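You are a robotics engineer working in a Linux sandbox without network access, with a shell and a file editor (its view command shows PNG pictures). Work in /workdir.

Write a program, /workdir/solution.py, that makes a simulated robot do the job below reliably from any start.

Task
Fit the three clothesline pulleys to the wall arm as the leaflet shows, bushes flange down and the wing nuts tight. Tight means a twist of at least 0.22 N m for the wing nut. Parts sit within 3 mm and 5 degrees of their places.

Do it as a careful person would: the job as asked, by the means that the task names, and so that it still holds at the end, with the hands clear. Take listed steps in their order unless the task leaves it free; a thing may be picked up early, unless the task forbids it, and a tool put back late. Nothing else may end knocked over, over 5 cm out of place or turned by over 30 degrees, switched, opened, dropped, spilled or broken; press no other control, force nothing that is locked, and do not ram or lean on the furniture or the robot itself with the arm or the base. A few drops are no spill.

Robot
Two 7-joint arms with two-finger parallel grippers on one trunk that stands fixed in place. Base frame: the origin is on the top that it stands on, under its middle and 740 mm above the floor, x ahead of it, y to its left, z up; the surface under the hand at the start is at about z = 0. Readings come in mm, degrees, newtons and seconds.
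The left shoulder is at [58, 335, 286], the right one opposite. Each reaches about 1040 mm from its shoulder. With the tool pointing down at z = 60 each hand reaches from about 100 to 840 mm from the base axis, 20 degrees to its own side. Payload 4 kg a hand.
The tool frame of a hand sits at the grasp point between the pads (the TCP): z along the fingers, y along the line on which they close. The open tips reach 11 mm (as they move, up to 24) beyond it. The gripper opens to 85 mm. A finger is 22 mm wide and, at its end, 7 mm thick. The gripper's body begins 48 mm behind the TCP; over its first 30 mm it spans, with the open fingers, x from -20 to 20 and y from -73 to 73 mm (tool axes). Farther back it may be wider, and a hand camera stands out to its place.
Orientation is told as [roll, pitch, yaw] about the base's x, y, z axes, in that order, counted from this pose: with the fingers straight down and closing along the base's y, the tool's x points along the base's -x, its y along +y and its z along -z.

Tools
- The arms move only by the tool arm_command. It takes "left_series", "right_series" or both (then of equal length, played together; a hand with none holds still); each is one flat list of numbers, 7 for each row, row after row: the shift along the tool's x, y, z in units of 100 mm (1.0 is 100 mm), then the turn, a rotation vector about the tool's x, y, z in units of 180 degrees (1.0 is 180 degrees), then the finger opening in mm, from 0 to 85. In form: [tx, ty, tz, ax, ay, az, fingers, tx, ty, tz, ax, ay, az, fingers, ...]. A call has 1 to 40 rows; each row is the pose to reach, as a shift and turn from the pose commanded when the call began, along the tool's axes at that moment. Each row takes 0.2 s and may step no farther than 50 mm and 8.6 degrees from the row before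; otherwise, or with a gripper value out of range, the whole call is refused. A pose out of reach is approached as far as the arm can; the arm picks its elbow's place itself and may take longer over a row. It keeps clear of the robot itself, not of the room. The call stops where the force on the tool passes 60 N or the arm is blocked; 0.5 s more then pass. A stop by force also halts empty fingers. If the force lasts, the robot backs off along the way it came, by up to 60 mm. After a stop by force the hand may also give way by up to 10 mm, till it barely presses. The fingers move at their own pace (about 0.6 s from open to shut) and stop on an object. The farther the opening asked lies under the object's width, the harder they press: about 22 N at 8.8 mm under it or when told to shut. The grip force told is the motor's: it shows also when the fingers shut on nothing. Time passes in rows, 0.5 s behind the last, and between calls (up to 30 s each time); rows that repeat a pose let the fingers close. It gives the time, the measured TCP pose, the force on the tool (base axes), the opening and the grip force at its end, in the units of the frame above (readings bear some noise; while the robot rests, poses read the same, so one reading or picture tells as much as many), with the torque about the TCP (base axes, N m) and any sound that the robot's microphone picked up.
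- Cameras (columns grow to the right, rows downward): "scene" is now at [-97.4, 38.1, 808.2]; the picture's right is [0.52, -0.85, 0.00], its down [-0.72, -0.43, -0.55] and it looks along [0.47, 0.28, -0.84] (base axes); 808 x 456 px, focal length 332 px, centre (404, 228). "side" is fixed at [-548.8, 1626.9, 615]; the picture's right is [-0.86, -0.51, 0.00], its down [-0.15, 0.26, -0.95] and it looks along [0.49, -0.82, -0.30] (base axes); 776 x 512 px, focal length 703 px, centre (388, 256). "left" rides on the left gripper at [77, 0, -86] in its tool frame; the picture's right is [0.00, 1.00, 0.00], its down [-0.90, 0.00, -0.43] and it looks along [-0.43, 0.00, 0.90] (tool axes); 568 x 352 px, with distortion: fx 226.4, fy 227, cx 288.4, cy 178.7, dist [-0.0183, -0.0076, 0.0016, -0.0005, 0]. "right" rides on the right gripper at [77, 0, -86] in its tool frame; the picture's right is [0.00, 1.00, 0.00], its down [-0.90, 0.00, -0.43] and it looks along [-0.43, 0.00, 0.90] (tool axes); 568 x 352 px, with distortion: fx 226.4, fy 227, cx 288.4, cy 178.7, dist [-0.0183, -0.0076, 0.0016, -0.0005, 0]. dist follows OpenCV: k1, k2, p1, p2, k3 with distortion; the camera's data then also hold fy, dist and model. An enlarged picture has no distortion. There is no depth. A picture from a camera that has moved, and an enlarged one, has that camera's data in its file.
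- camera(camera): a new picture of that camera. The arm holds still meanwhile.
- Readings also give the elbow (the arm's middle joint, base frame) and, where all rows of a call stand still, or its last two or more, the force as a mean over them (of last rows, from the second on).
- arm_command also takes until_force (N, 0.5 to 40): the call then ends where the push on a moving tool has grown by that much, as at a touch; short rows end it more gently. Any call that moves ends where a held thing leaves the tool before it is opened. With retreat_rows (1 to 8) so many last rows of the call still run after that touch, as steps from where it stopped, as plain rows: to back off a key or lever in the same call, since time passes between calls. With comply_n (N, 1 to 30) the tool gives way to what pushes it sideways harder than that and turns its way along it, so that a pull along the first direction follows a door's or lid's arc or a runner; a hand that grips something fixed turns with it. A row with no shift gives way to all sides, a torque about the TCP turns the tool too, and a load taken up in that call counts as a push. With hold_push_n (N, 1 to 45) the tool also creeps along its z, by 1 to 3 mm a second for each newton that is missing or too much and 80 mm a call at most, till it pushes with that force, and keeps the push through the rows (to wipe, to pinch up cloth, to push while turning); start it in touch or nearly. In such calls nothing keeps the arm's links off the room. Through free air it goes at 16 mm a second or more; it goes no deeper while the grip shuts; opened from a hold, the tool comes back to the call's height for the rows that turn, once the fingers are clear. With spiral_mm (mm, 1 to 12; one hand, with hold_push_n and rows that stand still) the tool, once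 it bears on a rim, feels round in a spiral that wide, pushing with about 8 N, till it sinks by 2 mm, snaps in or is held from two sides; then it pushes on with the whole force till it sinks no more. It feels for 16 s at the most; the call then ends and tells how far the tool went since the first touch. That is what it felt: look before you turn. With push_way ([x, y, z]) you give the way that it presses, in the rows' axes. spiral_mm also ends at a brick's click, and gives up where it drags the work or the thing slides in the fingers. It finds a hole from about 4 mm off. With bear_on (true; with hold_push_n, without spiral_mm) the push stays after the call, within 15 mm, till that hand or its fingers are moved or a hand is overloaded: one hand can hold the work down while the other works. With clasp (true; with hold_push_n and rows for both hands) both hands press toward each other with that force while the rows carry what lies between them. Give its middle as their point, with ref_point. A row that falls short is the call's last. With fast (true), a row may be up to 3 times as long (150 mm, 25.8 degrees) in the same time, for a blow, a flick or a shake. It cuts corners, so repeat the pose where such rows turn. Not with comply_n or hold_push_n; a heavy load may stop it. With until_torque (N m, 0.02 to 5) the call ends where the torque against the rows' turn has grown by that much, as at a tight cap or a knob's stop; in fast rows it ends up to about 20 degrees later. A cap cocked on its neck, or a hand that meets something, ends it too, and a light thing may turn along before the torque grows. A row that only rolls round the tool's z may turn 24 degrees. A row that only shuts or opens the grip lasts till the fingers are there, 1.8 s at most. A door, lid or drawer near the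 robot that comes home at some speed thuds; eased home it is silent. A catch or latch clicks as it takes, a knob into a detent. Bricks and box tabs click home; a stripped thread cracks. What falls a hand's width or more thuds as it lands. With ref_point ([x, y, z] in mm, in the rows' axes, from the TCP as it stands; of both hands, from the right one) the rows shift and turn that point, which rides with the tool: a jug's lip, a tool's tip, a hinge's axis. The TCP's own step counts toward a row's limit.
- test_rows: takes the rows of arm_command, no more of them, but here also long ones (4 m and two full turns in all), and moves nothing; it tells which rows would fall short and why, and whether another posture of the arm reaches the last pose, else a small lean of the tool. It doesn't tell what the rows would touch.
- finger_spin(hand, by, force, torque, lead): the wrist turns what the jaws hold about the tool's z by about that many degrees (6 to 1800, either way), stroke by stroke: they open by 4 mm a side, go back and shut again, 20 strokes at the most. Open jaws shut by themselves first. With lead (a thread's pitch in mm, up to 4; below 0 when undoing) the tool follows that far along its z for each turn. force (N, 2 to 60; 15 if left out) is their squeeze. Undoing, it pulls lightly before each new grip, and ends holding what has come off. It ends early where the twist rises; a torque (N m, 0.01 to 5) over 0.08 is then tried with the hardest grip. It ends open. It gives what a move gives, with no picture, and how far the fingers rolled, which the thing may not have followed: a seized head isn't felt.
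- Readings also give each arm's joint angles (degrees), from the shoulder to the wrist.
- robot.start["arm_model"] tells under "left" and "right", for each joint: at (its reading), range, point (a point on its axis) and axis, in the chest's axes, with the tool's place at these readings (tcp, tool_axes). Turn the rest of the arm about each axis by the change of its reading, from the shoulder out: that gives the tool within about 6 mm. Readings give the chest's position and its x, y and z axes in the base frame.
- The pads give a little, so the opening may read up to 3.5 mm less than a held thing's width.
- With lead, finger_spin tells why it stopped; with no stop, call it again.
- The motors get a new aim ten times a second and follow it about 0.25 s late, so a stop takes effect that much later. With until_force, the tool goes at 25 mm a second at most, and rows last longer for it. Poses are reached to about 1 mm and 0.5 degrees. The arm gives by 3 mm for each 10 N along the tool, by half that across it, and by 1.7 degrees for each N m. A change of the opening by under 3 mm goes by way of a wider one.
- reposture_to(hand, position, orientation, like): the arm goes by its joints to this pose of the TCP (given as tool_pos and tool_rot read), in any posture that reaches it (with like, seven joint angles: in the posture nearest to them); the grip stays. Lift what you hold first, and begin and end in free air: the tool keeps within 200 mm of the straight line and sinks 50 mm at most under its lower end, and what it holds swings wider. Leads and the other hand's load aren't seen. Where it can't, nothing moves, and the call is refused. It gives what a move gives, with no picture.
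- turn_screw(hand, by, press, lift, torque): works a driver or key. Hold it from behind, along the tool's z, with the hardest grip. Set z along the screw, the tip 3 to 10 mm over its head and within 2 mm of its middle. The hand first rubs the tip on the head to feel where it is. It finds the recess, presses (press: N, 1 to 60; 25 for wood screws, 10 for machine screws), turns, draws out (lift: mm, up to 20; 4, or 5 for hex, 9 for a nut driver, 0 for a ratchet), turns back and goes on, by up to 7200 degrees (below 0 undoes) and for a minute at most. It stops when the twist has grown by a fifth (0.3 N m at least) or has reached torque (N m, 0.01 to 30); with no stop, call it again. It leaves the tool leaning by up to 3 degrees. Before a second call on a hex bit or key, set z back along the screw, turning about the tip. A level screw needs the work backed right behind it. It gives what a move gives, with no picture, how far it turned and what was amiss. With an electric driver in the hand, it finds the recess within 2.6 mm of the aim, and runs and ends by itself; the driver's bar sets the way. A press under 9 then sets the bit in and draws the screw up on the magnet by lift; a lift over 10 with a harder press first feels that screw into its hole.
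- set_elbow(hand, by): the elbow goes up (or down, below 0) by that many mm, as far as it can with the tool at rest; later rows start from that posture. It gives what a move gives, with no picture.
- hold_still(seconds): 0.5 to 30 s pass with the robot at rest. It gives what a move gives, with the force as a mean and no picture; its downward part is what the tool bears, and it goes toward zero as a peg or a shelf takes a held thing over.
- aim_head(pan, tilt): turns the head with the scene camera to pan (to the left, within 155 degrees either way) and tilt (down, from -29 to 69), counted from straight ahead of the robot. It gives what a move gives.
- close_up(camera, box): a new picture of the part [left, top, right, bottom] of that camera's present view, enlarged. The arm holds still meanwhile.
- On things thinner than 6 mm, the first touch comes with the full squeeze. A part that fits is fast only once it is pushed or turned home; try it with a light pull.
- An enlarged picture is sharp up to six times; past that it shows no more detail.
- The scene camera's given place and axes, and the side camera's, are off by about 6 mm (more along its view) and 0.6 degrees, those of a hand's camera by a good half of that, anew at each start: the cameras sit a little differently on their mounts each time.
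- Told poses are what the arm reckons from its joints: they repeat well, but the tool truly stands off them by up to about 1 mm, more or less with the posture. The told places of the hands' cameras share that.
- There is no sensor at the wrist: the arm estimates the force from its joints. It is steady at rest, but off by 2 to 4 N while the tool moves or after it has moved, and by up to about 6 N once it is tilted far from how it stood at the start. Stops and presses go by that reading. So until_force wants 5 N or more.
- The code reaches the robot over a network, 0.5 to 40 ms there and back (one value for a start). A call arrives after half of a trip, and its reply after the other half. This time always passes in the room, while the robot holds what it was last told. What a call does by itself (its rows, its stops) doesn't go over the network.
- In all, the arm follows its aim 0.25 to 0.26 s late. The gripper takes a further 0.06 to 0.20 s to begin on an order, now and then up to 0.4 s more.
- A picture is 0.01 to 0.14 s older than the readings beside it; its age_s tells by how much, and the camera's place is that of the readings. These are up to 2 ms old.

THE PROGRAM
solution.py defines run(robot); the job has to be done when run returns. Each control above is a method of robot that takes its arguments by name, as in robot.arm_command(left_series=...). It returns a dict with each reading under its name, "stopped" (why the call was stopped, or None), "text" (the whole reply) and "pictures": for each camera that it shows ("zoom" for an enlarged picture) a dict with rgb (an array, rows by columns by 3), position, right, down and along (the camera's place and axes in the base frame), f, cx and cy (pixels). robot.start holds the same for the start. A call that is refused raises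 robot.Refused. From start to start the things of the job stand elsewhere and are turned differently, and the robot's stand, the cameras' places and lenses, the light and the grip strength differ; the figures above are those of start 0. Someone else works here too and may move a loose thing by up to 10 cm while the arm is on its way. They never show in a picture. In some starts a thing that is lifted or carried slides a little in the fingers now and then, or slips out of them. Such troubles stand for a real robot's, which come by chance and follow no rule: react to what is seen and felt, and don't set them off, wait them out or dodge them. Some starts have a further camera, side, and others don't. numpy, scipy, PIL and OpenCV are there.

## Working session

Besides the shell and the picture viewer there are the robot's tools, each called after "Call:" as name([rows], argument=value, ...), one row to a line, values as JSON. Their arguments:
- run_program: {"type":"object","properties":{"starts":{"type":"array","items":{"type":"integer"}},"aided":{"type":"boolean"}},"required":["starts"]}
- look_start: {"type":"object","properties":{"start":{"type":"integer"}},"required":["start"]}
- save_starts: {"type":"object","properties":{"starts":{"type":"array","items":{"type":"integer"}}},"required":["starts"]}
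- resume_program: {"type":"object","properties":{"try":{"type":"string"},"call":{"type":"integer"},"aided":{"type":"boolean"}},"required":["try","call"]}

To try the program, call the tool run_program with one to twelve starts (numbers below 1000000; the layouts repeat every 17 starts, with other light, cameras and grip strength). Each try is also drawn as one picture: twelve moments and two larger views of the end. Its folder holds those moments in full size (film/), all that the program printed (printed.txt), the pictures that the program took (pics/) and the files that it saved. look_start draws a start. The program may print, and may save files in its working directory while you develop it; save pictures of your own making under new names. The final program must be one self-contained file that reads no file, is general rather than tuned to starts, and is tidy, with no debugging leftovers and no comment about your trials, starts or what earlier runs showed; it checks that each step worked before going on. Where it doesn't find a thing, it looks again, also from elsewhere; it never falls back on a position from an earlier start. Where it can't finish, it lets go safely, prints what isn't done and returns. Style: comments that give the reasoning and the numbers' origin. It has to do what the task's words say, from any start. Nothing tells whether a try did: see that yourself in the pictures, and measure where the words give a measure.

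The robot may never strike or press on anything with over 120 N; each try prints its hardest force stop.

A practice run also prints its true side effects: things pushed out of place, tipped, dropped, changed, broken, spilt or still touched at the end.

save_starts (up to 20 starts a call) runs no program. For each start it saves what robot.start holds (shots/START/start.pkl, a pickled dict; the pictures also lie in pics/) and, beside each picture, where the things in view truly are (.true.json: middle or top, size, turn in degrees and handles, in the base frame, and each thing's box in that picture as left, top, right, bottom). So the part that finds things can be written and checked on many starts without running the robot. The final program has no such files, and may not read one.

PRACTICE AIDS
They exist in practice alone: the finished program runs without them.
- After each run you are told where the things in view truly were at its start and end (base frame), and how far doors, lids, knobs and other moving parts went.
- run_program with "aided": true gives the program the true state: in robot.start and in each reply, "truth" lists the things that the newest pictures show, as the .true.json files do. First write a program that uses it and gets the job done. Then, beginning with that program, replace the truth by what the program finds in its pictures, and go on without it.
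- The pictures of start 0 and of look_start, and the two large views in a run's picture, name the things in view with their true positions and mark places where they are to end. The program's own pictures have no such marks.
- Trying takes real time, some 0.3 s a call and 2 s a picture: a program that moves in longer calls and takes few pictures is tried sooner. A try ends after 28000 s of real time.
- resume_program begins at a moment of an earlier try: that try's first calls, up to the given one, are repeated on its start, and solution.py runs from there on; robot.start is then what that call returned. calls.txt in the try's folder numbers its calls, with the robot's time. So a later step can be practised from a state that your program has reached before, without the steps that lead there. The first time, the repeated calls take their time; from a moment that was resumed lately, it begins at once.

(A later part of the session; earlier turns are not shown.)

```bash
cd /workdir; cat dev/harness.py dev/fake.py dev/load.py dev/scans.py dev/det3.py dev/t14.py dev/mk.sh dev/lg.sh; ls; ls runs 2>/dev/null | tail -20
```

```text
# ======== development harness ========
import json, time, traceback, pickle, sys
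np.set_printoptions(suppress=True, precision=2, linewidth=200)
_LOG = []
_T0 = time.time()
def six(T): return np.r_[T[:3,3],Rotation.from_matrix(T[:3,:3]).as_euler('xyz',degrees=True)].round(2)
def log(*a):
    with open('log.txt','a') as f: print(*a,file=f)
class Proxy:
    def __init__(s,robot): s._r=robot; s.start=robot.start; s.Refused=robot.Refused; s.n=0; s.truth=robot.start.get('truth'); s.time=0
    def __getattr__(s,name):
        def call(**k):
            t=time.time()
            try: r=getattr(s._r,name)(**k)
            except s.Refused as e:
                log('   REFUSED',name,{a:b for a,b in k.items() if 'series' not in a},e); raise
            s.n+=1; s.time=r.get('time_s',s.time)
            h=k.get('hand') or ('left' if 'left_series' in k else 'right' if 'right_series' in k else None)
            if r.get('truth') is not None: s.truth=r['truth']
            rec={a:b for a,b in r.items() if a not in('pictures','text')}
            with open('calls.jsonl','a') as f: print(json.dumps(dict(n=s.n,name=name,args=k,r=rec),default=lambda o:np.asarray(o).tolist()),file=f)
            if h:
                extra={a:b for a,b in r.items() if a not in('text','truth','pictures','stopped','time_s') and not a.startswith(('left_','right_','chest','head'))}
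                log('   %d t%.0f'%(s.n,s.time),name[:6],h[0],len(k.get(h+'_series',[]))//7,{a:b for a,b in k.items() if a.startswith(('until','hold','spiral'))} or '',r[h+'_tool_pos'],r[h+'_tool_rot'],'F',r[h+'_ft_force'],'T',r[h+'_torque'][2],'op',r[h+'_opening'],'q',np.round(r[h+'_joint angles']).astype(int),r['stopped'] or '',extra or '')
            elif name!='hold_still': log('   %d t%.0f'%(s.n,s.time),name,k)
            return r
        return call
NAMES={'bush':'flanged bush','sheave':'pulley sheave','guard':'line guard','wing nut':'wing nut'}
SHAPE_NAME={id(BUSH):'flanged bush',id(SHEAVE):'pulley sheave',id(GUARD):'line guard',id(NUT):'wing nut',id(STUD):'stud',id(WALL_ARM):'wall arm'}
def true_near(name,p):
    c=[t for t in (PROXY.truth or []) if t['name']==name]
    if not c: return ''
    t=min(c,key=lambda t:length(np.array(t['centre'][:2])-p[:2])); return 'true %s z%s yaw %s tilt %s'%(t['centre'][:2],t['foot_top_z'][0],t['yaw'],t['tilt'])
_locate=locate
def locate(view,shape,pose,shifts,leeway,turns=0*Z,screens=(),axes=np.eye(3)):
    t=time.process_time(); s,p=_locate(view,shape,pose,shifts,leeway,turns,screens,axes); name=SHAPE_NAME[id(shape)]
    c=apply(p,[-22.5,0,0]) if name=='wall arm' else p[:3,3]
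    log('  locate',name,'%.2f'%s,np.r_[c,six(p)[3:]].round(1),'moved',(p-pose)[:3,3].round(1),true_near('wall arm' if name=='stud' else name,c),'%.1fs'%(time.process_time()-t))
    with open('locate.pkl','ab') as f:
        pickle.dump(dict(n=PROXY.n,name=name,pose=pose,shifts=shifts,leeway=leeway,turns=turns,axes=axes,result=(s,p),mounting=inverse(view.told)@view.pose,blocked=cv2.imencode('.png',view.blocked)[1],
            screens=[(SHAPE_NAME.get(id(a)) or 2*abs(a.solids[0].outline[:,0]).min()-.4,b) for a,b in screens]),f)
    return s,p
def short(v):
    if isinstance(v,Arm): return v.hand
    if isinstance(v,Part): return '%s%s'%(v.kind.name,six(v.pose)[[0,1,2,5]].round())
    if isinstance(v,Kind): return v.name
    if isinstance(v,Stance): return 'stance(%s %s q%s cost %.1f)'%(v.arm.hand,six(v.pose).round(),v.joints.round(),v.cost)
    if isinstance(v,np.ndarray): return str(six(v)) if v.shape==(4,4) else 'arr%s'%(v.shape,)
    if isinstance(v,(tuple,list)): return '('+', '.join(map(short,v[:5]))+')'
    if isinstance(v,float): return '%.2f'%v
    return '' if callable(v) or isinstance(v,Sight) else str(v)
def trace(owner,names):
    for name in names.split():
        f=getattr(owner,name) if owner else globals()[name]
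        def g(*a,f=f,name=name,**k):
            if owner: log(name.upper(),*[short(v) for v in a[1:]])
            t=time.process_time(); r=f(*a,**k)
            if r is not None or not owner: log(' ',name,'->',short(r),'%.1fs'%(time.process_time()-t))
            return r
        if owner: setattr(owner,name,g)
        else: globals()[name]=g
trace(Job,'plan pick put_down mount tighten'); trace(Mover,'travel make_room')
trace(Survey,'find_room measure_leaflet measure_wall_arm scan search calibrate refit_load')
trace(None,'find_table find_leaflet find_deck identify kinds_by_colour')
_print=print
def print(*a,**k):
    if 'file' not in k: log('PRINT',*a); a=('[%d t%.0f]'%(PROXY.n,PROXY.time),)+tuple(str(v)[:200] for v in a)
    _print(*a,**k)
def state(job):
    w=job.world; pk=lambda p:p and (KINDS.index(p.kind),p.pose)
    return dict(world={k:v for k,v in vars(w).items() if k not in('loose','fitted')},loose=[pk(p) for p in w.loose],fitted=[[pk(p) for p in f] for f in w.fitted],tight=set(job.tight),unseen=job.survey.unseen.copy(),
        arms=[(a.camera.mounting,a.camera.calibrated,a.fingers,pk(a.load),a.camera.on_hand,a.camera.first.f,a.camera.first.centre,a.camera.first.size) for a in job.arms])
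_next=Job.next_step
def next_step(job):
    log('STEP at call',PROXY.n,'real %.0f cpu %.0f'%(time.time()-_T0,time.process_time()),[len(f) for f in job.world.fitted],[a.camera.mounting[:3,3].round(1) for a in job.arms],'loose',len(job.world.loose))
    with open('states.pkl','ab') as f: pickle.dump((PROXY.n,state(job)),f)
    if STOP(job): return None
    return _next(job)
Job.next_step=next_step
STOP=lambda job:False
_run=run
def run(robot):
    global PROXY
    PROXY=Proxy(robot)
    try: _run(PROXY)
    except Exception: log(traceback.format_exc()); print(traceback.format_exc()[-600:][:200]); _print(traceback.format_exc()[-500:])
    print('end real %.0f cpu %.0f'%(time.time()-_T0,time.process_time()))
_foreground=foreground
def foreground(view,table):
    with open('scans.pkl','ab') as f: pickle.dump(dict(n=PROXY.n,mounting=inverse(view.told)@view.pose,blocked=cv2.imencode('.png',view.blocked)[1],table=table,truth=PROXY.truth),f)
    if not TRUE_BLOBS: return _foreground(view,table)
    s=Sight(view.pose,view.f,view.centre,view.size); levels=np.zeros((*view.blocked.shape,3))
    for t in PROXY.truth:
        for k in KINDS:
            if NAMES[k.name]==t['name']:
                old=s.blocked.copy(); s.block(points_in(Part(k,upright(*t['centre'][:2],t['foot_top_z'][0],t['yaw']+90*(k is NUTS))).solid()))
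                levels[s.blocked>old,0]={BUSHES:1,GUARDS:-1}.get(k,.2)
    return s.blocked>0,levels
TRUE_BLOBS=False
__name__='x'
exec(open('/workdir/dev/lay.py').read())
class Fake:
    class Refused(Exception): pass
    def __init__(s,k):
        s.start=pickle.load(open(f'/workdir/shots/{k}/start.pkl','rb')); s.r={a:b for a,b in s.start.items() if a!='pictures'}; s.t=0; s.n=0; s.width=0; s.sw={}
    def T(s,h): return frame(s.r[h+'_tool_pos'],Rotation.from_euler('xyz',s.r[h+'_tool_rot'],degrees=True).as_matrix()@FINGERS_DOWN)
    def set(s,h,T,q):
        s.r[h+'_tool_pos']=T[:3,3]; s.r[h+'_tool_rot']=Rotation.from_matrix(T[:3,:3]@FINGERS_DOWN).as_euler('xyz',degrees=True); s.r[h+'_joint angles']=q; s.r[h+'_elbow']=arm_at(h,q[None])[0][0]
    def hold_still(s,seconds): s.t+=seconds; return s.r
    def reposture_to(s,hand,position,orientation,like):
        q=np.array(like); s.t+=.7+abs(q-s.r[hand+'_joint angles']).max()/20; s.n+=1; s.set(hand,arm_at(hand,q[None])[1][0],q); return s.r
    def arm_command(s,**k):
        h='left' if 'left_series' in k else 'right'; rows=np.array(k[h+'_series']).reshape(-1,7); assert len(rows)<=40; l=rows[-1]; s.t+=.5+.2*len(rows)
        T=s.T(h)@frame(l[:3]*100,turn(l[3:6]*180)); Q=np.vstack([joints_for(h,T[None],w) for w in(0,-30,30)])
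        q0=np.array(s.r[h+'_joint angles']); s.set(h,T,Q[abs(Q-q0)[:,:6].max(1).argmin()]); s.r[h+'_opening']=max(l[6],s.width-1); return s.r
def dry(k,verbose=False):
    rb=Fake(k); job=Job(rb); w=job.world; T=things(k); out=[]
    w.loose=[part_of(t) for t in T if t['name'] in NAMES]
    for p in w.loose:
        if not p.kind.period: p.pose=upright(*p.pose[:2,3])
    w.wall_arm=arm_of([t for t in T if t['name']=='wall arm'][0]); w.leaflet=leaf_of([t for t in T if t['name']=='leaflet'][0]); w.doubt=HAND_ERROR; w.wall_arm_sure=True
    sv=job.survey; v=sv.block_robot(View(rb.start['pictures']['scene'])); w.table=find_table([v])[1]
    for a in job.arms: a.camera.calibrated=True; a.move(shifted(a.aim,Z*(372-a.aim[2,3])))
    keep=[]
    def scan(arm):
        if keep and keep[0] not in w.loose: w.loose.append(keep[0])
    sv.scan=scan; sv.refit_wall_arm=lambda *a:None; sv.refit_load=lambda *a:None; sv.refit_on_stud=lambda arm,i,part,*a:part
    pick=job.pick
    def p2(arm,part,lean):
        keep[:]=[part]; rb.width=part.kind.width; pick(arm,part,lean); keep[:]=[]; out.append('%s%s%s'%(part.kind.name[0],arm.hand[0].upper(),lean or ''))
    job.pick=p2
    pd=job.put_down
    def p3(*a): pd(*a); out[-1]+='>'
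    job.put_down=p3
    pk=job.mover.make_room
    def p4(*a): out.append('.'); return pk(*a)
    job.mover.make_room=p4
    def tighten(i):
        rb.width=0; st=min(job.turning_stances(job.arms,i),key=job.mover.effort); job.mover.travel(st); job.tight.add(i); out.append('T%s%d(%.0f)'%(st.arm.hand[0].upper(),180-tilt(st.pose),st.cost))
    job.tighten=tighten
    t=time.time(); job.work(); print(k,'robot %.0f s, %d repost, cpu %.0f'%(rb.t,rb.n,time.time()-t),' '.join(out),flush=True); return job
for k in (map(int,sys.argv[1:]) if sys.argv[1:] else range(17)): dry(k)
from scans import *
class Still:
    class Refused(Exception): pass
    def __init__(s,start): s.start=start
def load(folder,n):
    """The job as it stood at the last STEP at or before call n, with the readings of call n."""
    k=int(folder.split('start')[-1]); start=pickle.load(open(f'shots/{k%17}/start.pkl','rb'))
    m,st=[r for r in records(folder+'/states.pkl') if r[0]<=n][-1]
    job=Job(Still(start))
    for line in open(folder+'/calls.jsonl'):
        c=json.loads(line)
        if c['n']<=n: job.arms[0].link.readings.update(c['r'])
    up=lambda p:p and Part(KINDS[p[0]],p[1])
    vars(job.world).update(st['world']); job.world.loose=[up(p) for p in st['loose']]; job.world.fitted=[[up(p) for p in f] for f in st['fitted']]
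    job.tight=st['tight']
    for a,s in zip(job.arms,st['arms']):
        a.camera.mounting,a.camera.calibrated,a.fingers,a.load=s[0],s[1],s[2],up(s[3]); a.aim=a.pose()
    return job
from dbg import *
NAMES={'bush':'flanged bush','sheave':'pulley sheave','guard':'line guard','wing nut':'wing nut'}
def records(path):
    out=[]
    with open(path,'rb') as f:
        while True:
            try: out.append(pickle.load(f))
            except EOFError: return out
def picture(folder,n):
    calls=[int(l.split()[0]) for l in open(folder+'/calls.txt') if 'close_up' in l]
    files=sorted(glob.glob(folder+'/pics/*_zoom.png'),key=lambda p:int(os.path.basename(p).split('_')[0]))
    p=files[len(files)-len(calls)+calls.index(n)] if len(files)<=len(calls) else files[calls.index(n)]
    j=json.load(open(p[:-3]+'json')); j['rgb']=cv2.imread(p)[...,::-1].copy(); return j
def view_of(folder,rec):
    v=View(picture(folder,rec['n']),rec['mounting']); v.blocked=cv2.imdecode(rec['blocked'],0); return v
def all_scans(pattern='runs/015_*'):
    return [(f,r) for f in sorted(glob.glob(pattern)) for r in records(f+'/scans.pkl')]
if __name__=='__main__':
    S=all_scans(); print(len(S))
    ims=[]
    for f in sorted({f for f,_ in S}):
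        rs=[r for g,r in S if g==f]
        print(f,len(rs),[r['n'] for r in rs][:20])
        ims.append(view_of(f,rs[0]).rgb)
    cv2.imwrite('tmp/scans.png',np.vstack([np.hstack(ims[k:k+2]) for k in range(0,6,2)])[...,::-1])
from scans import *
S=all_scans()
S=[s for k,s in enumerate(S) if 'start13' not in s[0] or k%5==0]
def signs(view,table):
    rows,columns=np.indices(view.blocked.shape)
    ground=view.on_level(np.dstack([columns,rows]),0)
    on_table=np.all(np.abs(apply(inverse(table),ground)[...,:2])<TABLE_HALF,-1)&(view.blocked==0)
    filled=np.where(on_table[...,None],view.rgb,np.median(view.rgb[on_table],0)).astype(np.uint8)
    bg=cv2.resize(cv2.medianBlur(cv2.resize(filled,None,fx=1/6,fy=1/6,interpolation=cv2.INTER_AREA),21),tuple(view.size))
    L=view.levels(); d=L-np.log(bg+8.)
    free=cv2.erode(1-view.blocked,np.ones((11,11)))
    gx,gy=(cv2.Sobel(L.mean(2),cv2.CV_32F,*o,scale=1/8)*free for o in((1,0),(0,1)))
    sg=SIG*np.median(view.pixels_per_mm(ground[on_table]))
    xx,yy,xy=(cv2.GaussianBlur(a,(0,0),sg) for a in(gx*gx,gy*gy,gx*gy))
    corner=np.sqrt(np.maximum((xx+yy)/2-np.hypot((xx-yy)/2,xy),0))
    return {GUARDS:(d@(-1,1,0)>.13)*1.,BUSHES:(d@(1,0,-1)>.55)*1.,SHEAVES:(d[...,0]>.3)*(d@(1,0,-1)>.1)*1.,NUTS:corner}
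SIG=float(sys.argv[1]); cell=4
x,y=np.meshgrid(span(TABLE_HALF[0]-40,cell),span(TABLE_HALF[1]-40,cell))
res={k:dict(true=[],err=[],false=[]) for k in KINDS}; worst=[]
for f,r in S:
    v=view_of(f,r)
    parts=[Part(k,upright(*t['centre'][:2],t['foot_top_z'][0],t['yaw']+90*(k is NUTS))) for t in r['truth'] for k in KINDS if NAMES[k.name]==t['name']]
    good=[p for p in parts if p.pose[2,3]<1 and v.sees(p.middle(),p.kind.radius()) and v.pixels_per_mm(p.middle())>.38]
    sg=signs(v,r['table']); b0=v.blocked.copy()
    for k in KINDS:
        G=apply(r['table'],np.dstack([x,y,0*x+k.height*.7]))
        def dens():
            m=np.nan_to_num(v.sample(sg[k],G))*(v.pixels_per_mm(G)>.35)*(v.depth(G)>10)
            return cv2.GaussianBlur(m,(0,0),(k.radius()/2 if k is not NUTS else 4)/cell)
        v.blocked=b0.copy(); m=dens()
        for p in good:
            if p.kind is k:
                mm=m*(length(G[...,:2]-p.pose[:2,3])<30); i=np.unravel_index(mm.argmax(),m.shape)
                res[k]['true'].append(mm.max()); res[k]['err'].append(length(G[i][:2]-p.pose[:2,3]))
        for p in parts: v.block(points_in(p.solid(),5))
        if k is NUTS: sg=signs(v,r['table'])
        m=dens(); fl=[]
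        for _ in range(4):
            i=np.unravel_index(m.argmax(),m.shape); fl.append(m.max())
            if k is NUTS and _==0: worst.append((m.max(),f,r['n'],v.project(G[i]),v))
            m=m*(length(G-G[i])>35)
        res[k]['false'].append(fl)
for k in KINDS:
    R=res[k]; print(k.name,len(R['true']),'true',np.percentile(R['true'],[0,5,25,50]),'err',np.percentile(R['err'],[50,95,100]).round(),'false 1st',np.percentile(np.array(R['false'])[:,0],[50,75,90]),'4th',np.percentile(np.array(R['false'])[:,3],[50,90]))
worst.sort(key=lambda e:-e[0]); ims=[]
for s,f,n,u,v in worst[:48:2]:
    im=np.where(v.blocked[...,None],v.rgb*(1,.6,.6),v.rgb).astype(np.uint8)
    ims.append(cv2.resize(cv2.getRectSubPix(im,(90,90),tuple(map(float,u))),None,fx=2,fy=2))
sheet(ims,'tmp/a.png',8,labels=['%.3f'%e[0] for e in worst[:48:2]])
print('edge dist',sorted({round(float((TABLE_HALF-np.abs(apply(inverse(r['table']),t['centre'])[:2])).min()),-1) for f,r in S for t in r['truth'] if t['name'] in NAMES.values()})[:8])
__name__='x'
exec(open('/workdir/dev/lay.py').read())
class Still:
    class Refused(Exception): pass
    def __init__(s,start): s.start=start
def turning(job,index):
    base=job.world.stud(index,NUTS.seat_z)[:3,3]; routes=[]
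    for yaw in range(0,360,15):
        end=frame(base+(3.5+tip_reach(17))*Z,turn(yaw*Z)@FINGERS_DOWN)
        stroke=[end@upright(0,0,0,-a) for a in np.linspace(0,190,9)]
        routes.append([hover_over(stroke[-1],hand_balls(56.)),end,*stroke])
    return min(cheapest(job.mover.stances(a,routes,56.,job.world.clutter_solids(but_stud=index))) for a in job.arms)
for k in range(17):
    start=pickle.load(open(f'shots/{k}/start.pkl','rb')); job=Job(Still(start)); w=job.world; T=things(k)
    W=arm_of([t for t in T if t['name']=='wall arm'][0]); w.leaflet=leaf_of([t for t in T if t['name']=='leaflet'][0]); w.doubt=HAND_ERROR
    w.table=find_table([job.survey.block_robot(View(start['pictures']['scene']))])[1]
    w.fitted=[[Part(kk,upright(0,0,kk.seat_z)) for kk in KINDS] for _ in range(3)]
    w.wall_arm=W; c0=[turning(job,i) for i in range(3)]
    out=[]
    for i in range(3):
        if c0[i]>6:
            D=grid(10,80*X,80*Y); D=D[np.argsort(length(D))]
            for d in D:
                w.wall_arm=shifted(W,d); c=turning(job,i)
                if c<6: out.append((i,d[:2].tolist(),round(c,1),[round(turning(job,j),1) for j in range(3)])); break
    print(k,np.round(c0,1),out,flush=True)
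#!/bin/bash
cd /workdir; cat src/*.py dev/harness.py > solution.py; [ -n "$1" ] && echo "$1" >> solution.py; python3 -m py_compile solution.py && python3 -m pyflakes solution.py 2>/dev/null | head
#!/bin/bash
# lg.sh run from to : log between call numbers
awk -v a=$2 -v b=$3 '/^   [0-9]+ t/{n=$1} n>=a && n<=b' /workdir/runs/$1/log.txt | sed 's/ q \[[^]]*\]//; s/arm_co //; s/{"[a-z]* joints allow[^}]*}//; s/stopped in row/STOP/; s/([a-z]* hand): the//; s/.until_force.: 9.0/f/; s/.until_torque.: 0.25/t/; s/  */ /g; s/, /,/g' | grep -v "close_up\|kinds_by" | cut -c1-${4:-170}
__pycache__
dev
pics
runs
shots
solution.py
src
start0
tmp
005_start0
006_start0
007_start0
008_start0
009_start0
010_start0
011_start0
012_start0
012_start1
012_start13
012_start2
012_start6
012_start8
014_start0
015_start0
015_start10
015_start13
015_start4
015_start5
015_start9
```

View /workdir/start0/pics/000_scene.png

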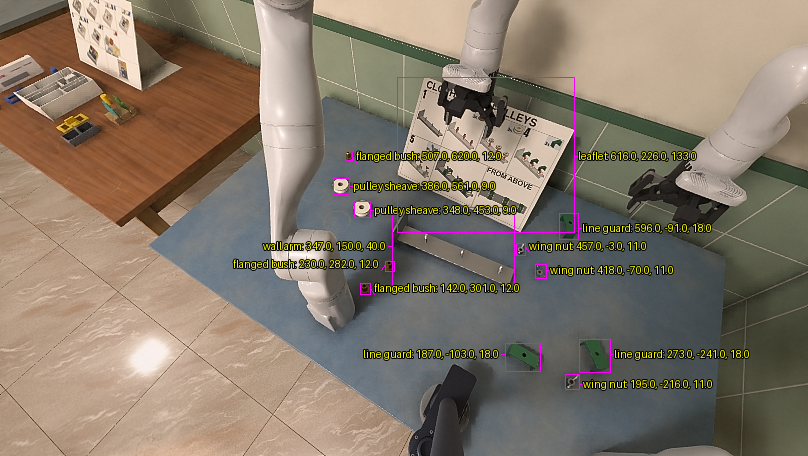

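```bash
cd /workdir; cat dev/lay.py dev/dbg.py dev/sheet.py; ls runs/015_start0 runs/015_start0/film; dev/lg.sh 015_start0 0 110 150 | head -120
```

```text
exec(open('/workdir/dev/dbg.py').read())
def things(k):
    out={}
    for f in glob.glob(f'/workdir/shots/{k}/pics/000_*.true.json'):
        for t in json.load(open(f))['things']: out[(t['name'],tuple(t['centre']))]=t
    return list(out.values())
NAMES={'flanged bush':BUSHES,'pulley sheave':SHEAVES,'line guard':GUARDS,'wing nut':NUTS}
def part_of(t):
    k=NAMES[t['name']]; return Part(k,upright(t['centre'][0],t['centre'][1],t['foot_top_z'][0],t['yaw']+(90 if k is NUTS else 0)))
def arm_of(t): return upright(t['centre'][0],t['centre'][1],0,t['yaw'])@frame((22.5,0,0))
def leaf_of(t): return upright(t['centre'][0],t['centre'][1],0,t['yaw']+90)@frame((-96,0,0))
if __name__=='__main__':
    ims=[]
    for k in range(17):
        im=np.full((300,420,3),255,np.uint8); px=lambda p:(int(250-p[1]/4),int(250-p[0]/4))
        T=things(k); n=0
        for t in T:
            if t['name'] in NAMES:
                n+=1
                cv2.circle(im,px(t['centre']),{'f':3,'p':6,'l':7,'w':4}[t['name'][0]],{'f':(255,120,0),'p':(150,150,150),'l':(0,150,0),'w':(0,0,255)}[t['name'][0]],-1)
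            if t['name']=='wall arm':
                W=arm_of(t); cv2.line(im,px(apply(W,[-185,0,0])),px(apply(W,[140,0,0])),(200,200,200),12); cv2.line(im,px(apply(W,[-185,-45,0])),px(apply(W,[-185,45,0])),(0,0,0),2)
                for x in STUD_X: cv2.circle(im,px(apply(W,[x,0,0])),2,(0,0,0),-1)
            if t['name']=='leaflet':
                L=leaf_of(t); cv2.polylines(im,[np.array([px(apply(L,p)) for p in([0,-210,0],[0,210,0],[193,210,0],[193,-210,0])])],True,(0,0,0),1)
        for h in SHOULDERS: cv2.circle(im,px(SHOULDERS[h]),12,(255,0,0),1); cv2.circle(im,px(SHOULDERS[h]),60,(255,200,200),1); cv2.circle(im,px(SHOULDERS[h]),180,(255,200,200),1)
        cv2.circle(im,px([0,0]),12,(0,0,0),1); ims.append(im); print(k,n,[t['name'] for t in T if t['name'] not in NAMES and t['name'] not in('wall arm','leaflet')])
    sheet(ims,'/workdir/tmp/a.png',5,w=330)
import sys,pickle,glob,os,json,time
sys.path.insert(0,'/workdir/dev')
from sheet import sheet
for f in sorted(glob.glob('/workdir/src/*.py')): exec(compile(open(f).read(),f,'exec'))
np.set_printoptions(suppress=True,precision=3,linewidth=170)
def draw(view,shape,pose,screens=(),im=None,col=(255,0,0),k=1):
    if im is None: im=cv2.resize(view.rgb,None,fx=k,fy=k,interpolation=cv2.INTER_CUBIC)
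    P,_=edges_in_view(view,shape,pose,screens)
    for u in view.project(apply(pose,P)):
        if abs(u).max()<5000: cv2.circle(im,tuple(np.round(((u+.5)*k-.5)*16).astype(int)),12,col,-1,cv2.LINE_AA,4)
    return im
def six(T): return np.r_[T[:3,3],Rotation.from_matrix(T[:3,:3]).as_euler('xyz',degrees=True)]
import sys,cv2,numpy as np
def sheet(ims,out,cols=3,w=None,labels=None):
    H=max(i.shape[0] for i in ims); W=max(i.shape[1] for i in ims)
    if w:
        ims=[cv2.resize(i,(w,int(i.shape[0]*w/i.shape[1])),interpolation=cv2.INTER_AREA) for i in ims]
        H=max(i.shape[0] for i in ims); W=w
    rows=-(-len(ims)//cols); g=np.zeros((rows*H,cols*W,3),np.uint8)
    for k,i in enumerate(ims):
        r,c=divmod(k,cols); i=np.ascontiguousarray(i).copy()
        cv2.putText(i,str(labels[k] if labels else k),(4,16),0,0.55,(255,255,0),1,cv2.LINE_AA)
        g[r*H:r*H+i.shape[0],c*W:c*W+i.shape[1]]=i
    cv2.imwrite(out,g[...,::-1])
runs/015_start0:
calls.jsonl
calls.txt
film
film.png
locate.pkl
log.txt
pics
printed.txt
scans.pkl
solution.py
states.pkl

runs/015_start0/film:
00_0s.png
01_50s.png
02_88s.png
03_133s.png
04_192s.png
05_271s.png
06_380s.png
07_530s.png
08_727s.png
09_851s.png
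10_999s.png
11_1153s.png
STEP at call 0 real 0 cpu 0 [0,0,0] [array([0.,0.,0.]),array([0.,0.,0.])] loose 0
FIND_ROOM
 1 t1 l 3 [493.7,228.4,372.0] [0.0,-0.2,0.1] F [-0.7,0.5,-1.1] T 0.01 op 85.1 
 2 t3 r 4 [505.0,-200.3,372.5] [0.1,-0.2,0.0] F [0.6,-0.5,-0.6] T -0.13 op 85.1 
 3 t4 aim_head {'pan': -18.7,'tilt': 56.9}
 5 t6 aim_head {'pan': 81.3,'tilt': 56.9}
 7 t8 aim_head {'pan': 31.3,'tilt': 56.9}
 find_table -> (0.5396771,[320. 220. 0. 0. 0. 0.]) 0.1s
 find_leaflet -> (0.91318905,[522. 230. 0. 0. 0. -1.25]) 0.6s
 find_deck -> (0.9770259,[344. 125.5 0. 0. 0. -86. ]) 1.6s
STEP at call 8 real 16 cpu 3 [0,0,0] [array([0.,0.,0.]),array([0.,0.,0.])] loose 0
MEASURE_LEAFLET
TRAVEL stance(left [ 586. 85. 380. 180. 0. -145.] q[ 25. 41. 0. 32. -0. 106. 120.] cost 2.3)
 9 t16 repost l 0 [585.7,84.3,380.3] [0.2,-0.1,34.8] F [-2.1,0.6,-0.5] T 0.01 op 85.1 
 find_leaflet -> (0.6581932,[514.5 228.5 0. 0. 0. -0.62]) 0.0s
STEP at call 11 real 28 cpu 4 [0,0,0] [array([0.,0.,0.]),array([0.,0.,0.])] loose 0
MEASURE_WALL_ARM
TRAVEL stance(left [ 433. -114. 380. -180. 0. -170.] q[ 50. 41. -0. 32. 0. 106. 120.] cost 0.0)
MAKE_ROOM right stance(left [ 433. -114. 380. -180. 0. -170.] q[ 50. 41. -0. 32. 0. 106. 120.] cost 0.0)
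 12 t24 repost r 0 [320.5,-42.9,283.4] [-2.1,-4.5,-47.2] F [1.0,0.5,-0.4] T 0.01 op 85.1 
 13 t28 repost r 0 [132.4,-59.0,220.2] [0.1,0.3,-105.0] F [1.1,0.0,-0.8] T 0.12 op 85.1 
 make_room -> (arr(7,),arr(7,)) 1.3s
 14 t30 repost l 0 [432.3,-114.5,380.5] [0.3,-0.2,9.8] F [-1.8,2.4,-1.1] T 0.03 op 85.1 
 find_deck -> (0.95424044,[348.5 124. 0. 0. 0. -85. ]) 0.1s
 locate wall arm 0.85 [344.2 150.4 0.2 0. -0. -84.9] moved [-2.3 4. 0.2] true [347.0,150.0] z0.0 yaw -85.0 tilt 0 0.0s
 locate wall arm 0.58 [345.9 132. 0.3 -0. -0. 95.1] moved [-1.1 -9.4 0.3] true [347.0,150.0] z0.0 yaw -85.0 tilt 0 0.0s
STEP at call 16 real 45 cpu 8 [0,0,0] [array([0.,0.,0.]),array([0.,0.,0.])] loose 0
SEARCH bush
TRAVEL stance(left [340. 330. 380. 180. 0. 0.] q[-0. -5. 0. 98. 0. 87. 0.] cost 0.0)
 17 t40 repost l 0 [340.2,330.4,379.7] [0.0,-0.1,-179.9] F [-2.0,0.0,0.3] T 0.12 op 85.1 
SCAN left
 locate line guard 0.72 [ 275. -245.6 0.1 -0.1 -0.1 -51.4] moved [4. 7.1 0.1] true [273.0,-241.0] z0.0 yaw 129.0 tilt 0 0.4s
 identify -> guard[ 275. -246. 0. -51.] 0.4s
 locate line guard 0.75 [ 187.4 -106.5 0.3 -0.1 -0.2 0.4] moved [4.5 6.3 0.3] true [187.0,-103.0] z0.0 yaw 0.0 tilt 0 0.4s
 identify -> guard[ 187. -107. 0. 0.] 0.4s
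 locate pulley sheave 0.83 [386.4 563.4 0.1 -0. -0. 2.9] moved [-0.1 2.5 0.1] true [386.0,561.0] z0.0 yaw -45.0 tilt 0 0.1s
 locate wing nut 0.31 [386.1 566.4 0.2 0. 0. -15.2] moved [-0.4 5.5 0.2] true [457.0,-3.0] z0.0 yaw 179.0 tilt 0 0.3s
 identify -> sheave[386. 563. 0. 0.] 0.3s
 locate pulley sheave 0.84 [190.5 621.7 0.2 0. 0. 6.2] moved [-3.4 2.7 0.2] true [193.0,619.0] z0.0 yaw 165.0 tilt 0 0.1s
 locate wing nut 0.29 [187.4 625.7 0.1 0. 0. -5.8] moved [-6.4 6.7 0.1] true [457.0,-3.0] z0.0 yaw 179.0 tilt 0 0.3s
 identify -> sheave[190. 622. 0. 0.] 0.3s
 locate pulley sheave 0.88 [347.9 454. 0.7 0. -0. 2.6] moved [-0.8 1. 0.7] true [348.0,453.0] z0.0 yaw -9.0 tilt 0 0.1s
 locate wing nut 0.34 [346.9 455.7 0.2 0. -0. 69.8] moved [-1.7 2.7 0.2] true [457.0,-3.0] z0.0 yaw 179.0 tilt 0 0.3s
 identify -> sheave[348. 454. 0. 0.] 0.3s
 locate pulley sheave 0.10 [ 197.9 -218.2 -0. -0. -0. 0. ] moved [ 3. -0.1 -0. ] true [348.0,453.0] z0.0 yaw -9.0 tilt 0 0.1s
 locate wing nut 0.70 [ 195.8 -220.3 0.1 0. -0. 71.2] moved [ 0.9 -2.2 0.1] true [195.0,-216.0] z0.0 yaw 161.0 tilt 0 0.3s
 identify -> wing nut[ 196. -220. 0. 71.] 0.3s
 locate pulley sheave 0.09 [420.7 -71.7 -0. 0. 0. 0. ] moved [ 2.4 -0.1 -0. ] true [348.0,453.0] z0.0 yaw -9.0 tilt 0 0.1s
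 locate wing nut 0.74 [420. -72.8 0.1 -0. -0. -39.1] moved [ 1.7 -1.2 0.1] true [418.0,-70.0] z0.0 yaw -129.0 tilt 0 0.3s
 identify -> wing nut[420. -73. 0. -39.] 0.3s
 locate pulley sheave 0.10 [458.4 -20.1 -0. 0. 0. 0. ] moved [ -0.1 -15.4 -0. ] true [348.0,453.0] z0.0 yaw -9.0 tilt 0 0.1s
 locate wing nut 0.59 [459.4 -5.6 0.1 0. 0. -76.4] moved [ 0.9 -0.8 0.1] true [457.0,-3.0] z0.0 yaw 179.0 tilt 0 0.2s
 identify -> wing nut[459. -6. 0. -76.] 0.3s
 locate flanged bush 0.84 [508.6 623.6 0.2 -0.1 0. 4.2] moved [0.8 1.6 0.2] true [507.0,620.0] z0.0 yaw 145.0 tilt 0 0.0s
 identify -> bush[509. 624. 0. 0.] 0.0s
 locate flanged bush 0.80 [229.4 281. 0.1 0. -0.1 2.8] moved [ 0.5 -0.7 0.1] true [230.0,282.0] z0.0 yaw 63.0 tilt 0 0.0s
 identify -> bush[229. 281. 0. 0.] 0.0s
 locate flanged bush 0.82 [140.4 300.1 0.1 -0. -0.1 -3. ] moved [-2.4 0.4 0.1] true [142.0,301.0] z0.0 yaw 128.0 tilt 0 0.0s
 identify -> bush[140. 300. 0. 0.] 0.0s
PLAN bush
 plan -> (bush[509. 624. 0. 0.],2,(left,0),(left,0)) 2.0s
CALIBRATE left
TRAVEL stance(left [348. 454. 107. 180. 0. -30.] q[-23. 20. 0. 127. -0. 33. 53.] cost 0.0)
 31 t50 repost l 0 [347.8,453.9,106.6] [0.3,0.1,150.1] F [-0.4,-0.3,-0.6] T 0.01 op 85.1 
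 locate pulley sheave 0.86 [348.5 451.8 4.5 0.1 0. -0. ] moved [ 0.6 -2.3 4.5] true [348.0,453.0] z0.0 yaw -9.0 tilt 0 0.1s
 34 t53 l 8 [348.1,454.2,107.2] [0.2,-0.1,-119.7] F [-1.5,-0.6,-0.3] T -0.12 op 85.1 
 locate pulley sheave 0.89 [348. 454.1 4.5 0. 0. 0. ] moved [0.1 0.1 4.5] true [348.0,453.0] z0.0 yaw -9.0 tilt 0 0.1s
 37 t56 l 8 [347.7,453.9,107.1] [0.0,0.0,-29.7] F [-1.4,-0.1,0.5] T 0.15 op 85.1 
 locate pulley sheave 0.90 [345.3 453.4 4.5 -0. 0.1 0. ] moved [-2.5 -0.6 4.5] true [348.0,453.0] z0.0 yaw -9.0 tilt 0 0.1s
STEP at call 39 real 87 cpu 15 [0,0,0] [array([ 0. ,-0.3,4.8]),array([0.,0.,0.])] loose 11
SEARCH bush
PLAN bush
 plan -> (bush[509. 624. 0. 0.],2,(left,0),(left,0)) 2.4s
PICK left bush[509. 624. 0. 0.] 0
 40 t61 l 1 [348.0,454.0,107.3] [0.0,0.0,-30.0] F [-1.1,-0.1,0.3] T 0.13 op 34.8 
TRAVEL stance(left [509. 624. 31. 180. 0. 105.] q[-33. 41. 0. 83. -0. 56. -72.] cost 0.0)
 41 t62 l 1 [347.4,453.9,118.2] [0.1,-0.1,-30.0] F [-0.2,0.9,1.0] T 0.09 op 34.8 
 42 t65 repost l 0 [508.2,623.7,118.7] [0.0,0.0,-74.9] F [-2.4,-0.1,-0.4] T 0.05 op 34.8 
SCAN left
 locate flanged bush 0.83 [506.7 619.8 -0.1 0. -0. -2. ] moved [-0.6 1.5 -0.1] true [507.0,620.0] z0.0 yaw 145.0 tilt 0 0.1s
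 identify -> bush[507. 620. 0. 0.] 0.1s
 46 t70 l 19 {f} [506.5,619.2,30.6] [-0.1,0.0,-74.9] F [-1.1,0.5,-0.1] T 0.12 op 34.8 
 47 t71 l 1 [507.4,619.3,31.3] [-0.1,0.0,-74.9] F [-0.2,0.1,-0.4] T 0.03 op 14.8 
 48 t74 l 9 [506.8,619.5,126.7] [-0.1,0.0,-74.9] F [-1.4,-0.4,0.4] T -0.11 op 14.8 
MOUNT left 2
TRAVEL stance(left [ 356. 23. 47. -180. -0. -40.] q[ 47. 24. -0. 114. 0. 42. -7.] cost 4.3)
 49 t75 repost l 0 [498.6,430.3,220.4] [0.0,-0.2,-96.2] F [-1.7,0.1,-0.5] T -0.1 op 14.8 
 50 t79 repost l 0 [320.4,52.3,127.1] [-0.1,0.0,140.0] F [1.6,0.2,0.2] T 0.1 op 14.8 
 locate wall arm 0.81 [346.3 144.8 0.5 0. 0.1 -84.8] moved [ 2.1 -5.7 0.2] true [347.0,150.0] z0.0 yaw -85.0 tilt 0 0.0s
 locate stud 0.81 [357.3 21.7 0. -0. 0.1 -84.8] moved [-0.4 3.9 0. ] true [347.0,150.0] z0.0 yaw -85.0 tilt 0 0.1s
REFIT_LOAD left
 locate flanged bush 0.84 [320.1 50.7 96.2 0. -0.2 140.1] moved [-0.7 -1.8 -0.1] true [321.0,52.0] z96.0 yaw 0.0 tilt 0 0.1s
 locate flanged bush 0.85 [320.1 50.7 96.2 0.1 -0.3 140.1] moved [-0.8 -1.8 -0.2] true [321.0,52.0] z96.0 yaw 0.0 tilt 0 0.2s
 55 t83 l 9 [358.0,23.4,88.9] [0.0,0.3,140.1] F [-0.7,0.7,0.1] T 0.07 op 14.8 
 57 t88 l 19 {f} [357.7,23.8,46.8] [-0.1,-0.1,140.1] F [-2.1,0.8,1.5] T 0.17 op 14.8 
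 58 t89 l 1 [357.9,23.9,45.4] [-0.1,-0.1,140.1] F [-1.6,-0.2,-0.7] T 0.14 op 30.0 
 59 t91 l 7 [357.9,23.4,119.6] [-0.1,-0.1,140.1] F [-0.8,1.1,0.6] T -0.12 op 30.0 
 locate flanged bush 0.86 [357.5 22.3 16. -0. 0. 140.8] moved [0.2 0.6 0. ] true [358.0,23.0] z16.0 yaw 0.0 tilt 0 0.1s
STEP at call 61 real 133 cpu 18 [0,0,1] [array([ 0. ,-0.3,4.8]),array([0.,0.,0.])] loose 10
SEARCH bush
PLAN bush
 plan -> (bush[229. 281. 0. 0.],0,(right,0),(right,0)) 1.5s
CALIBRATE right
TRAVEL stance(right [ 187. -107. 107. 180. 0. 0.] q[ 60. 15. -0. 137. -0. 28. -60.] cost 0.0)
MAKE_ROOM left stance(right [ 187. -107. 107. 180. 0. 0.] q[ 60. 15. -0. 137. -0. 28. -60.] cost 0.0)
 62 t96 repost l 0 [422.3,161.0,220.2] [0.3,0.2,155.3] F [-0.5,0.5,-0.2] T 0.04 op 30.0 
 make_room -> (arr(7,),arr(7,)) 0.0s
 63 t100 repost r 0 [187.6,-106.6,106.9] [0.1,0.1,-179.7] F [0.2,-0.8,-1.1] T -0.12 op 85.1 
 locate line guard 0.72 [ 189.7 -100.5 3. -0.2 -0.1 -0.5] moved [2.3 6. 3. ] true [187.0,-103.0] z0.0 yaw 0.0 tilt 0 0.2s
 66 t103 r 8 [187.3,-106.8,107.1] [0.0,0.0,-89.5] F [0.3,-1.3,-1.0] T 0.02 op 85.1 
 locate line guard 0.70 [183.9 -99.8 2.1 0.2 -0.2 -0.7] moved [-3.5 6.7 2.1] true [187.0,-103.0] z0.0 yaw 0.0 tilt 0 0.2s
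 69 t106 r 8 [187.7,-106.1,107.4] [0.1,0.1,0.3] F [0.4,-0.2,-1.7] T -0.02 op 85.1 
 locate line guard 0.69 [ 183.4 -106. 2.3 -0.1 -0.2 -0.5] moved [-4. 0.5 2.3] true [187.0,-103.0] z0.0 yaw 0.0 tilt 0 0.2s
STEP at call 71 real 153 cpu 20 [0,0,1] [array([ 0. ,-0.3,4.8]),array([2.7,1.9,3.6])] loose 10
SEARCH bush
PLAN bush
 plan -> (bush[229. 281. 0. 0.],0,(right,0),(right,0)) 1.5s
PICK right bush[229. 281. 0. 0.] 0
 72 t110 r 1 [187.6,-106.4,107.2] [0.1,0.1,0.3] F [0.1,-0.1,-0.1] T -0.04 op 35.5 
TRAVEL stance(right [229. 281. 31. 180. 0. 90.] q[75. 54. 0. 56. -0. 70. 15.] cost 0.1)
```

View /workdir/runs/015_start10/film.png

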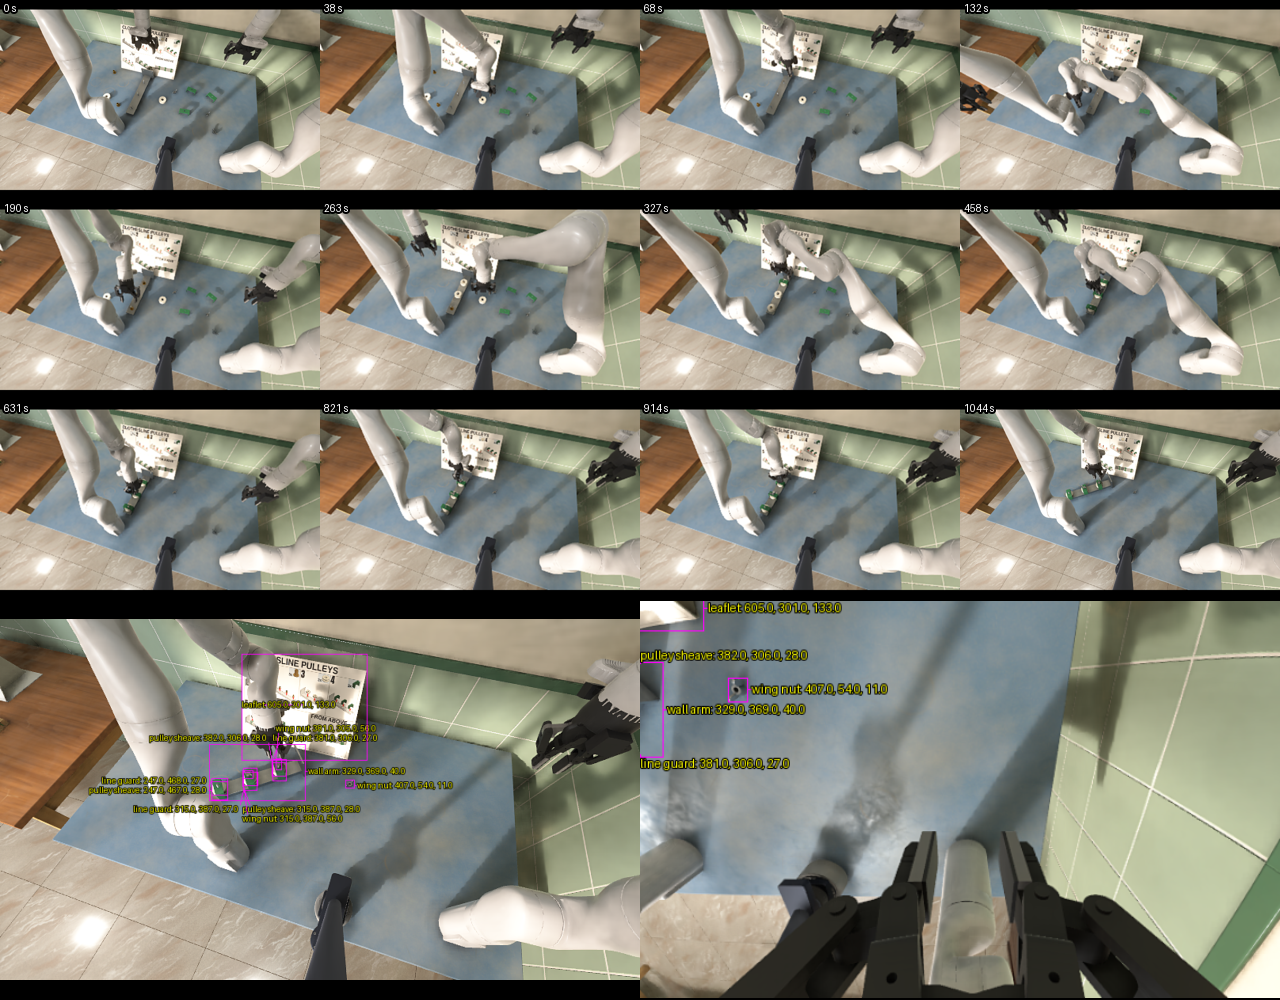

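```bash
cd /workdir; dev/lg.sh 015_start9 255 275 190 | head -50; echo ......; dev/lg.sh 015_start13 128 142 190 | head -40
```

```text
 255 t405 l 1 [286.0,158.5,38.4] [0.1,0.0,88.7] F [0.4,-0.1,0.4] T 0.08 op 78.1 
 256 t406 l 7 [285.9,157.3,109.7] [0.1,-0.3,88.7] F [-0.1,0.4,-0.7] T 0.03 op 78.1 
 locate line guard 0.68 [285. 157.5 8.4 0. 0.3 89.6] moved [-0.1 0.2 -0.2] true [285.0,158.0] z9.0 yaw 89.0 tilt 0 0.2s
STEP at call 258 real 626 cpu 40 [2,3,2] [array([-3.1,0.1,-0.1]),array([ 3.3,-0.2,1.8])] loose 5
SEARCH guard
PLAN guard
 plan -> (guard[133. 56. 0. 64.],2,(left,0),(left,0)) 0.3s
PICK left guard[133. 56. 0. 64.] 0
 259 t409 l 1 [285.5,158.1,110.1] [0.2,-0.4,88.7] F [-0.4,1.0,-2.6] T 0.05 op 83.1 
TRAVEL stance(left [133. 56. 30. 180. 0. 64.] q[ 75. 17. 0. 132. -0. 31. -140.] cost 5.4)
 260 t419 repost l 0 [132.7,55.8,107.9] [0.0,0.0,-115.6] F [-2.1,1.2,-0.5] T -0.01 op 83.1 
SCAN left
 locate line guard 0.78 [131.8 53.3 -0.2 -0.1 0.1 63.9] moved [ 1.6 3. -0.2] true [132.0,55.0] z0.0 yaw 64.0 tilt 0 0.3s
 identify -> guard[132. 53. 0. 64.] 0.3s
 264 t424 l 17 {f} [131.4,53.1,29.4] [-0.1,0.0,-116.1] F [-0.9,1.9,-0.1] T 0.01 op 83.1 
 265 t426 l 1 [131.4,53.1,29.6] [-0.1,-0.1,-116.1] F [-1.2,1.4,0.4] T 0.08 op 63.2 
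 266 t428 l 8 [131.9,53.9,125.8] [-0.1,0.0,-116.1] F [-2.2,-0.9,-2.1] T -0.02 op 63.2 
MOUNT left 2
TRAVEL stance(left [ 285. 52. 39. -180. 0. -90.] q[ 46. 18. 0. 124. -0. 37. 44.] cost 0.0)
 267 t434 repost l 0 [219.5,66.7,125.8] [-0.3,-0.1,156.2] F [0.0,0.5,-0.2] T -0.09 op 0.0 stopped held thing left the tool; the commanded pose is now the measured one {'heard': 'thud','stopp
PRINT Trying anew: the guard has left the left hand.
 268 t435 l 1 [219.4,66.7,125.9] [-0.3,-0.1,156.7] F [0.2,-0.3,1.0] T -0.09 op 14.9 
STEP at call 268 real 658 cpu 40 [2,3,2] [array([-3.1,0.1,-0.1]),array([ 3.3,-0.2,1.8])] loose 4
SEARCH guard
TRAVEL stance(left [336. 1. 380. 180. 0. 10.] q[ 50. 16. 0. 74. -0. 90. -60.] cost 0.0)
 269 t440 repost l 0 [336.1,1.2,380.5] [0.1,0.2,-170.3] F [-1.0,-0.2,-2.3] T -0.06 op 14.9 
SCAN left
 locate line guard 0.49 [ 78.7 56. -0.1 0.1 -0. -51.6] moved [ 2.5 -13.4 -0.1] true [75.0,62.0] z0.0 yaw -53.0 tilt 90 0.4s
 identify -> guard[ 79. 56. 0. -52.] 0.4s
PLAN guard
 plan -> (guard[ 82. -104. 0. 20.],0,(left,-17),(left,-17)) 0.2s
PICK left guard[ 82. -104. 0. 20.] -17
 273 t443 l 1 [335.8,1.1,380.0] [0.0,0.2,-169.8] F [-2.1,0.8,-0.9] T 0.01 op 83.1 
TRAVEL stance(left [ 81. -105. 30. -180. 17. -160.] q[98. 36. 0. 99. 19. 55. 50.] cost 6.2)
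 274 t445 repost l 0 [155.1,67.2,380.4] [0.0,0.3,170.0] F [0.9,-1.8,0.9] T 0.0 op 83.1 
 275 t451 repost l 0 [80.4,-104.9,109.8] [0.0,-17.1,19.6] F [0.5,1.3,1.0] T 0.06 op 83.1 
SCAN left
......
 locate flanged bush 0.83 [ 285.2 107.6 16. 0.4 0.2 -117.9] moved [ 0.4 -0.8 -0. ] true [284.0,107.0] z16.0 yaw 83.0 tilt 0 0.1s
STEP at call 129 real 314 cpu 29 [1,1,1] [array([1.9,0.6,0.7]),array([-1.7,2.4,-2.4])] loose 9
SEARCH sheave
PLAN sheave
 plan -> (sheave[416. 308. 0. 0.],1,(left,0),(left,0)) 2.3s
PICK left sheave[416. 308. 0. 0.] 0
 130 t201 l 1 [288.6,116.0,120.6] [-0.4,-25.1,-117.6] F [1.3,-0.3,-1.7] T 0.05 op 68.0 
TRAVEL stance(left [416. 308. 23. 180. 0. 30.] q[ 4. 23. -0. 119. 0. 37. -34.] cost 4.3)
 131 t204 repost l 0 [416.2,308.4,112.5] [-0.1,-0.3,-150.0] F [-0.7,-0.6,-0.9] T 0.1 op 68.0 
SCAN left
 locate pulley sheave 0.87 [414.9 308.6 0.1 -0. -0.1 -0. ] moved [0.4 0.2 0.1] true [414.0,308.0] z0.0 yaw -105.0 tilt 0 0.1s
 locate wing nut 0.33 [412.8 307.6 0.5 0. 0. 63.3] moved [-1.7 -0.8 0.5] true [386.0,-86.0] z0.0 yaw 145.0 tilt 0 0.3s
 identify -> sheave[415. 309. 0. 0.] 0.4s
 135 t210 l 20 {f} [415.4,308.3,22.0] [0.0,0.2,-150.0] F [-0.6,0.6,-0.6] T 0.14 op 68.0 
 136 t212 l 1 [415.2,308.2,22.4] [0.0,0.2,-150.0] F [-0.1,0.6,-0.7] T 0.1 op 47.2 
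 137 t215 l 10 [414.2,308.3,133.7] [0.0,0.3,-150.0] F [0.7,1.1,-1.5] T 0.13 op 47.2 
MOUNT left 1
TRAVEL stance(left [285. 108. 42. 180. 0. -89.] q[ 38. 13. 0. 130. -0. 37. 51.] cost 2.2)
 138 t218 repost l 0 [334.7,189.5,134.3] [-0.2,-0.1,128.8] F [0.0,0.6,0.1] T 0.16 op 0.0 stopped held thing left the tool; the commanded pose is now the measured one {'heard': 'thud','stoppe
PRINT Trying anew: the sheave has left the left hand.
 139 t219 l 1 [334.9,189.7,134.2] [-0.2,-0.1,128.9] F [-0.8,-0.2,-1.4] T 0.1 op 14.8 
STEP at call 139 real 342 cpu 31 [1,1,1] [array([1.9,0.6,0.7]),array([-1.7,2.4,-2.4])] loose 8
SEARCH sheave
TRAVEL stance(left [ 240. 116. 380. -180. 0. -170.] q[ 50. -5. -0. 98. -0. 87. 120.] cost 0.0)
 140 t227 repost l 0 [240.4,115.4,380.3] [-0.2,-0.1,10.2] F [0.0,-0.5,0.0] T 0.06 op 14.8 
SCAN left
```

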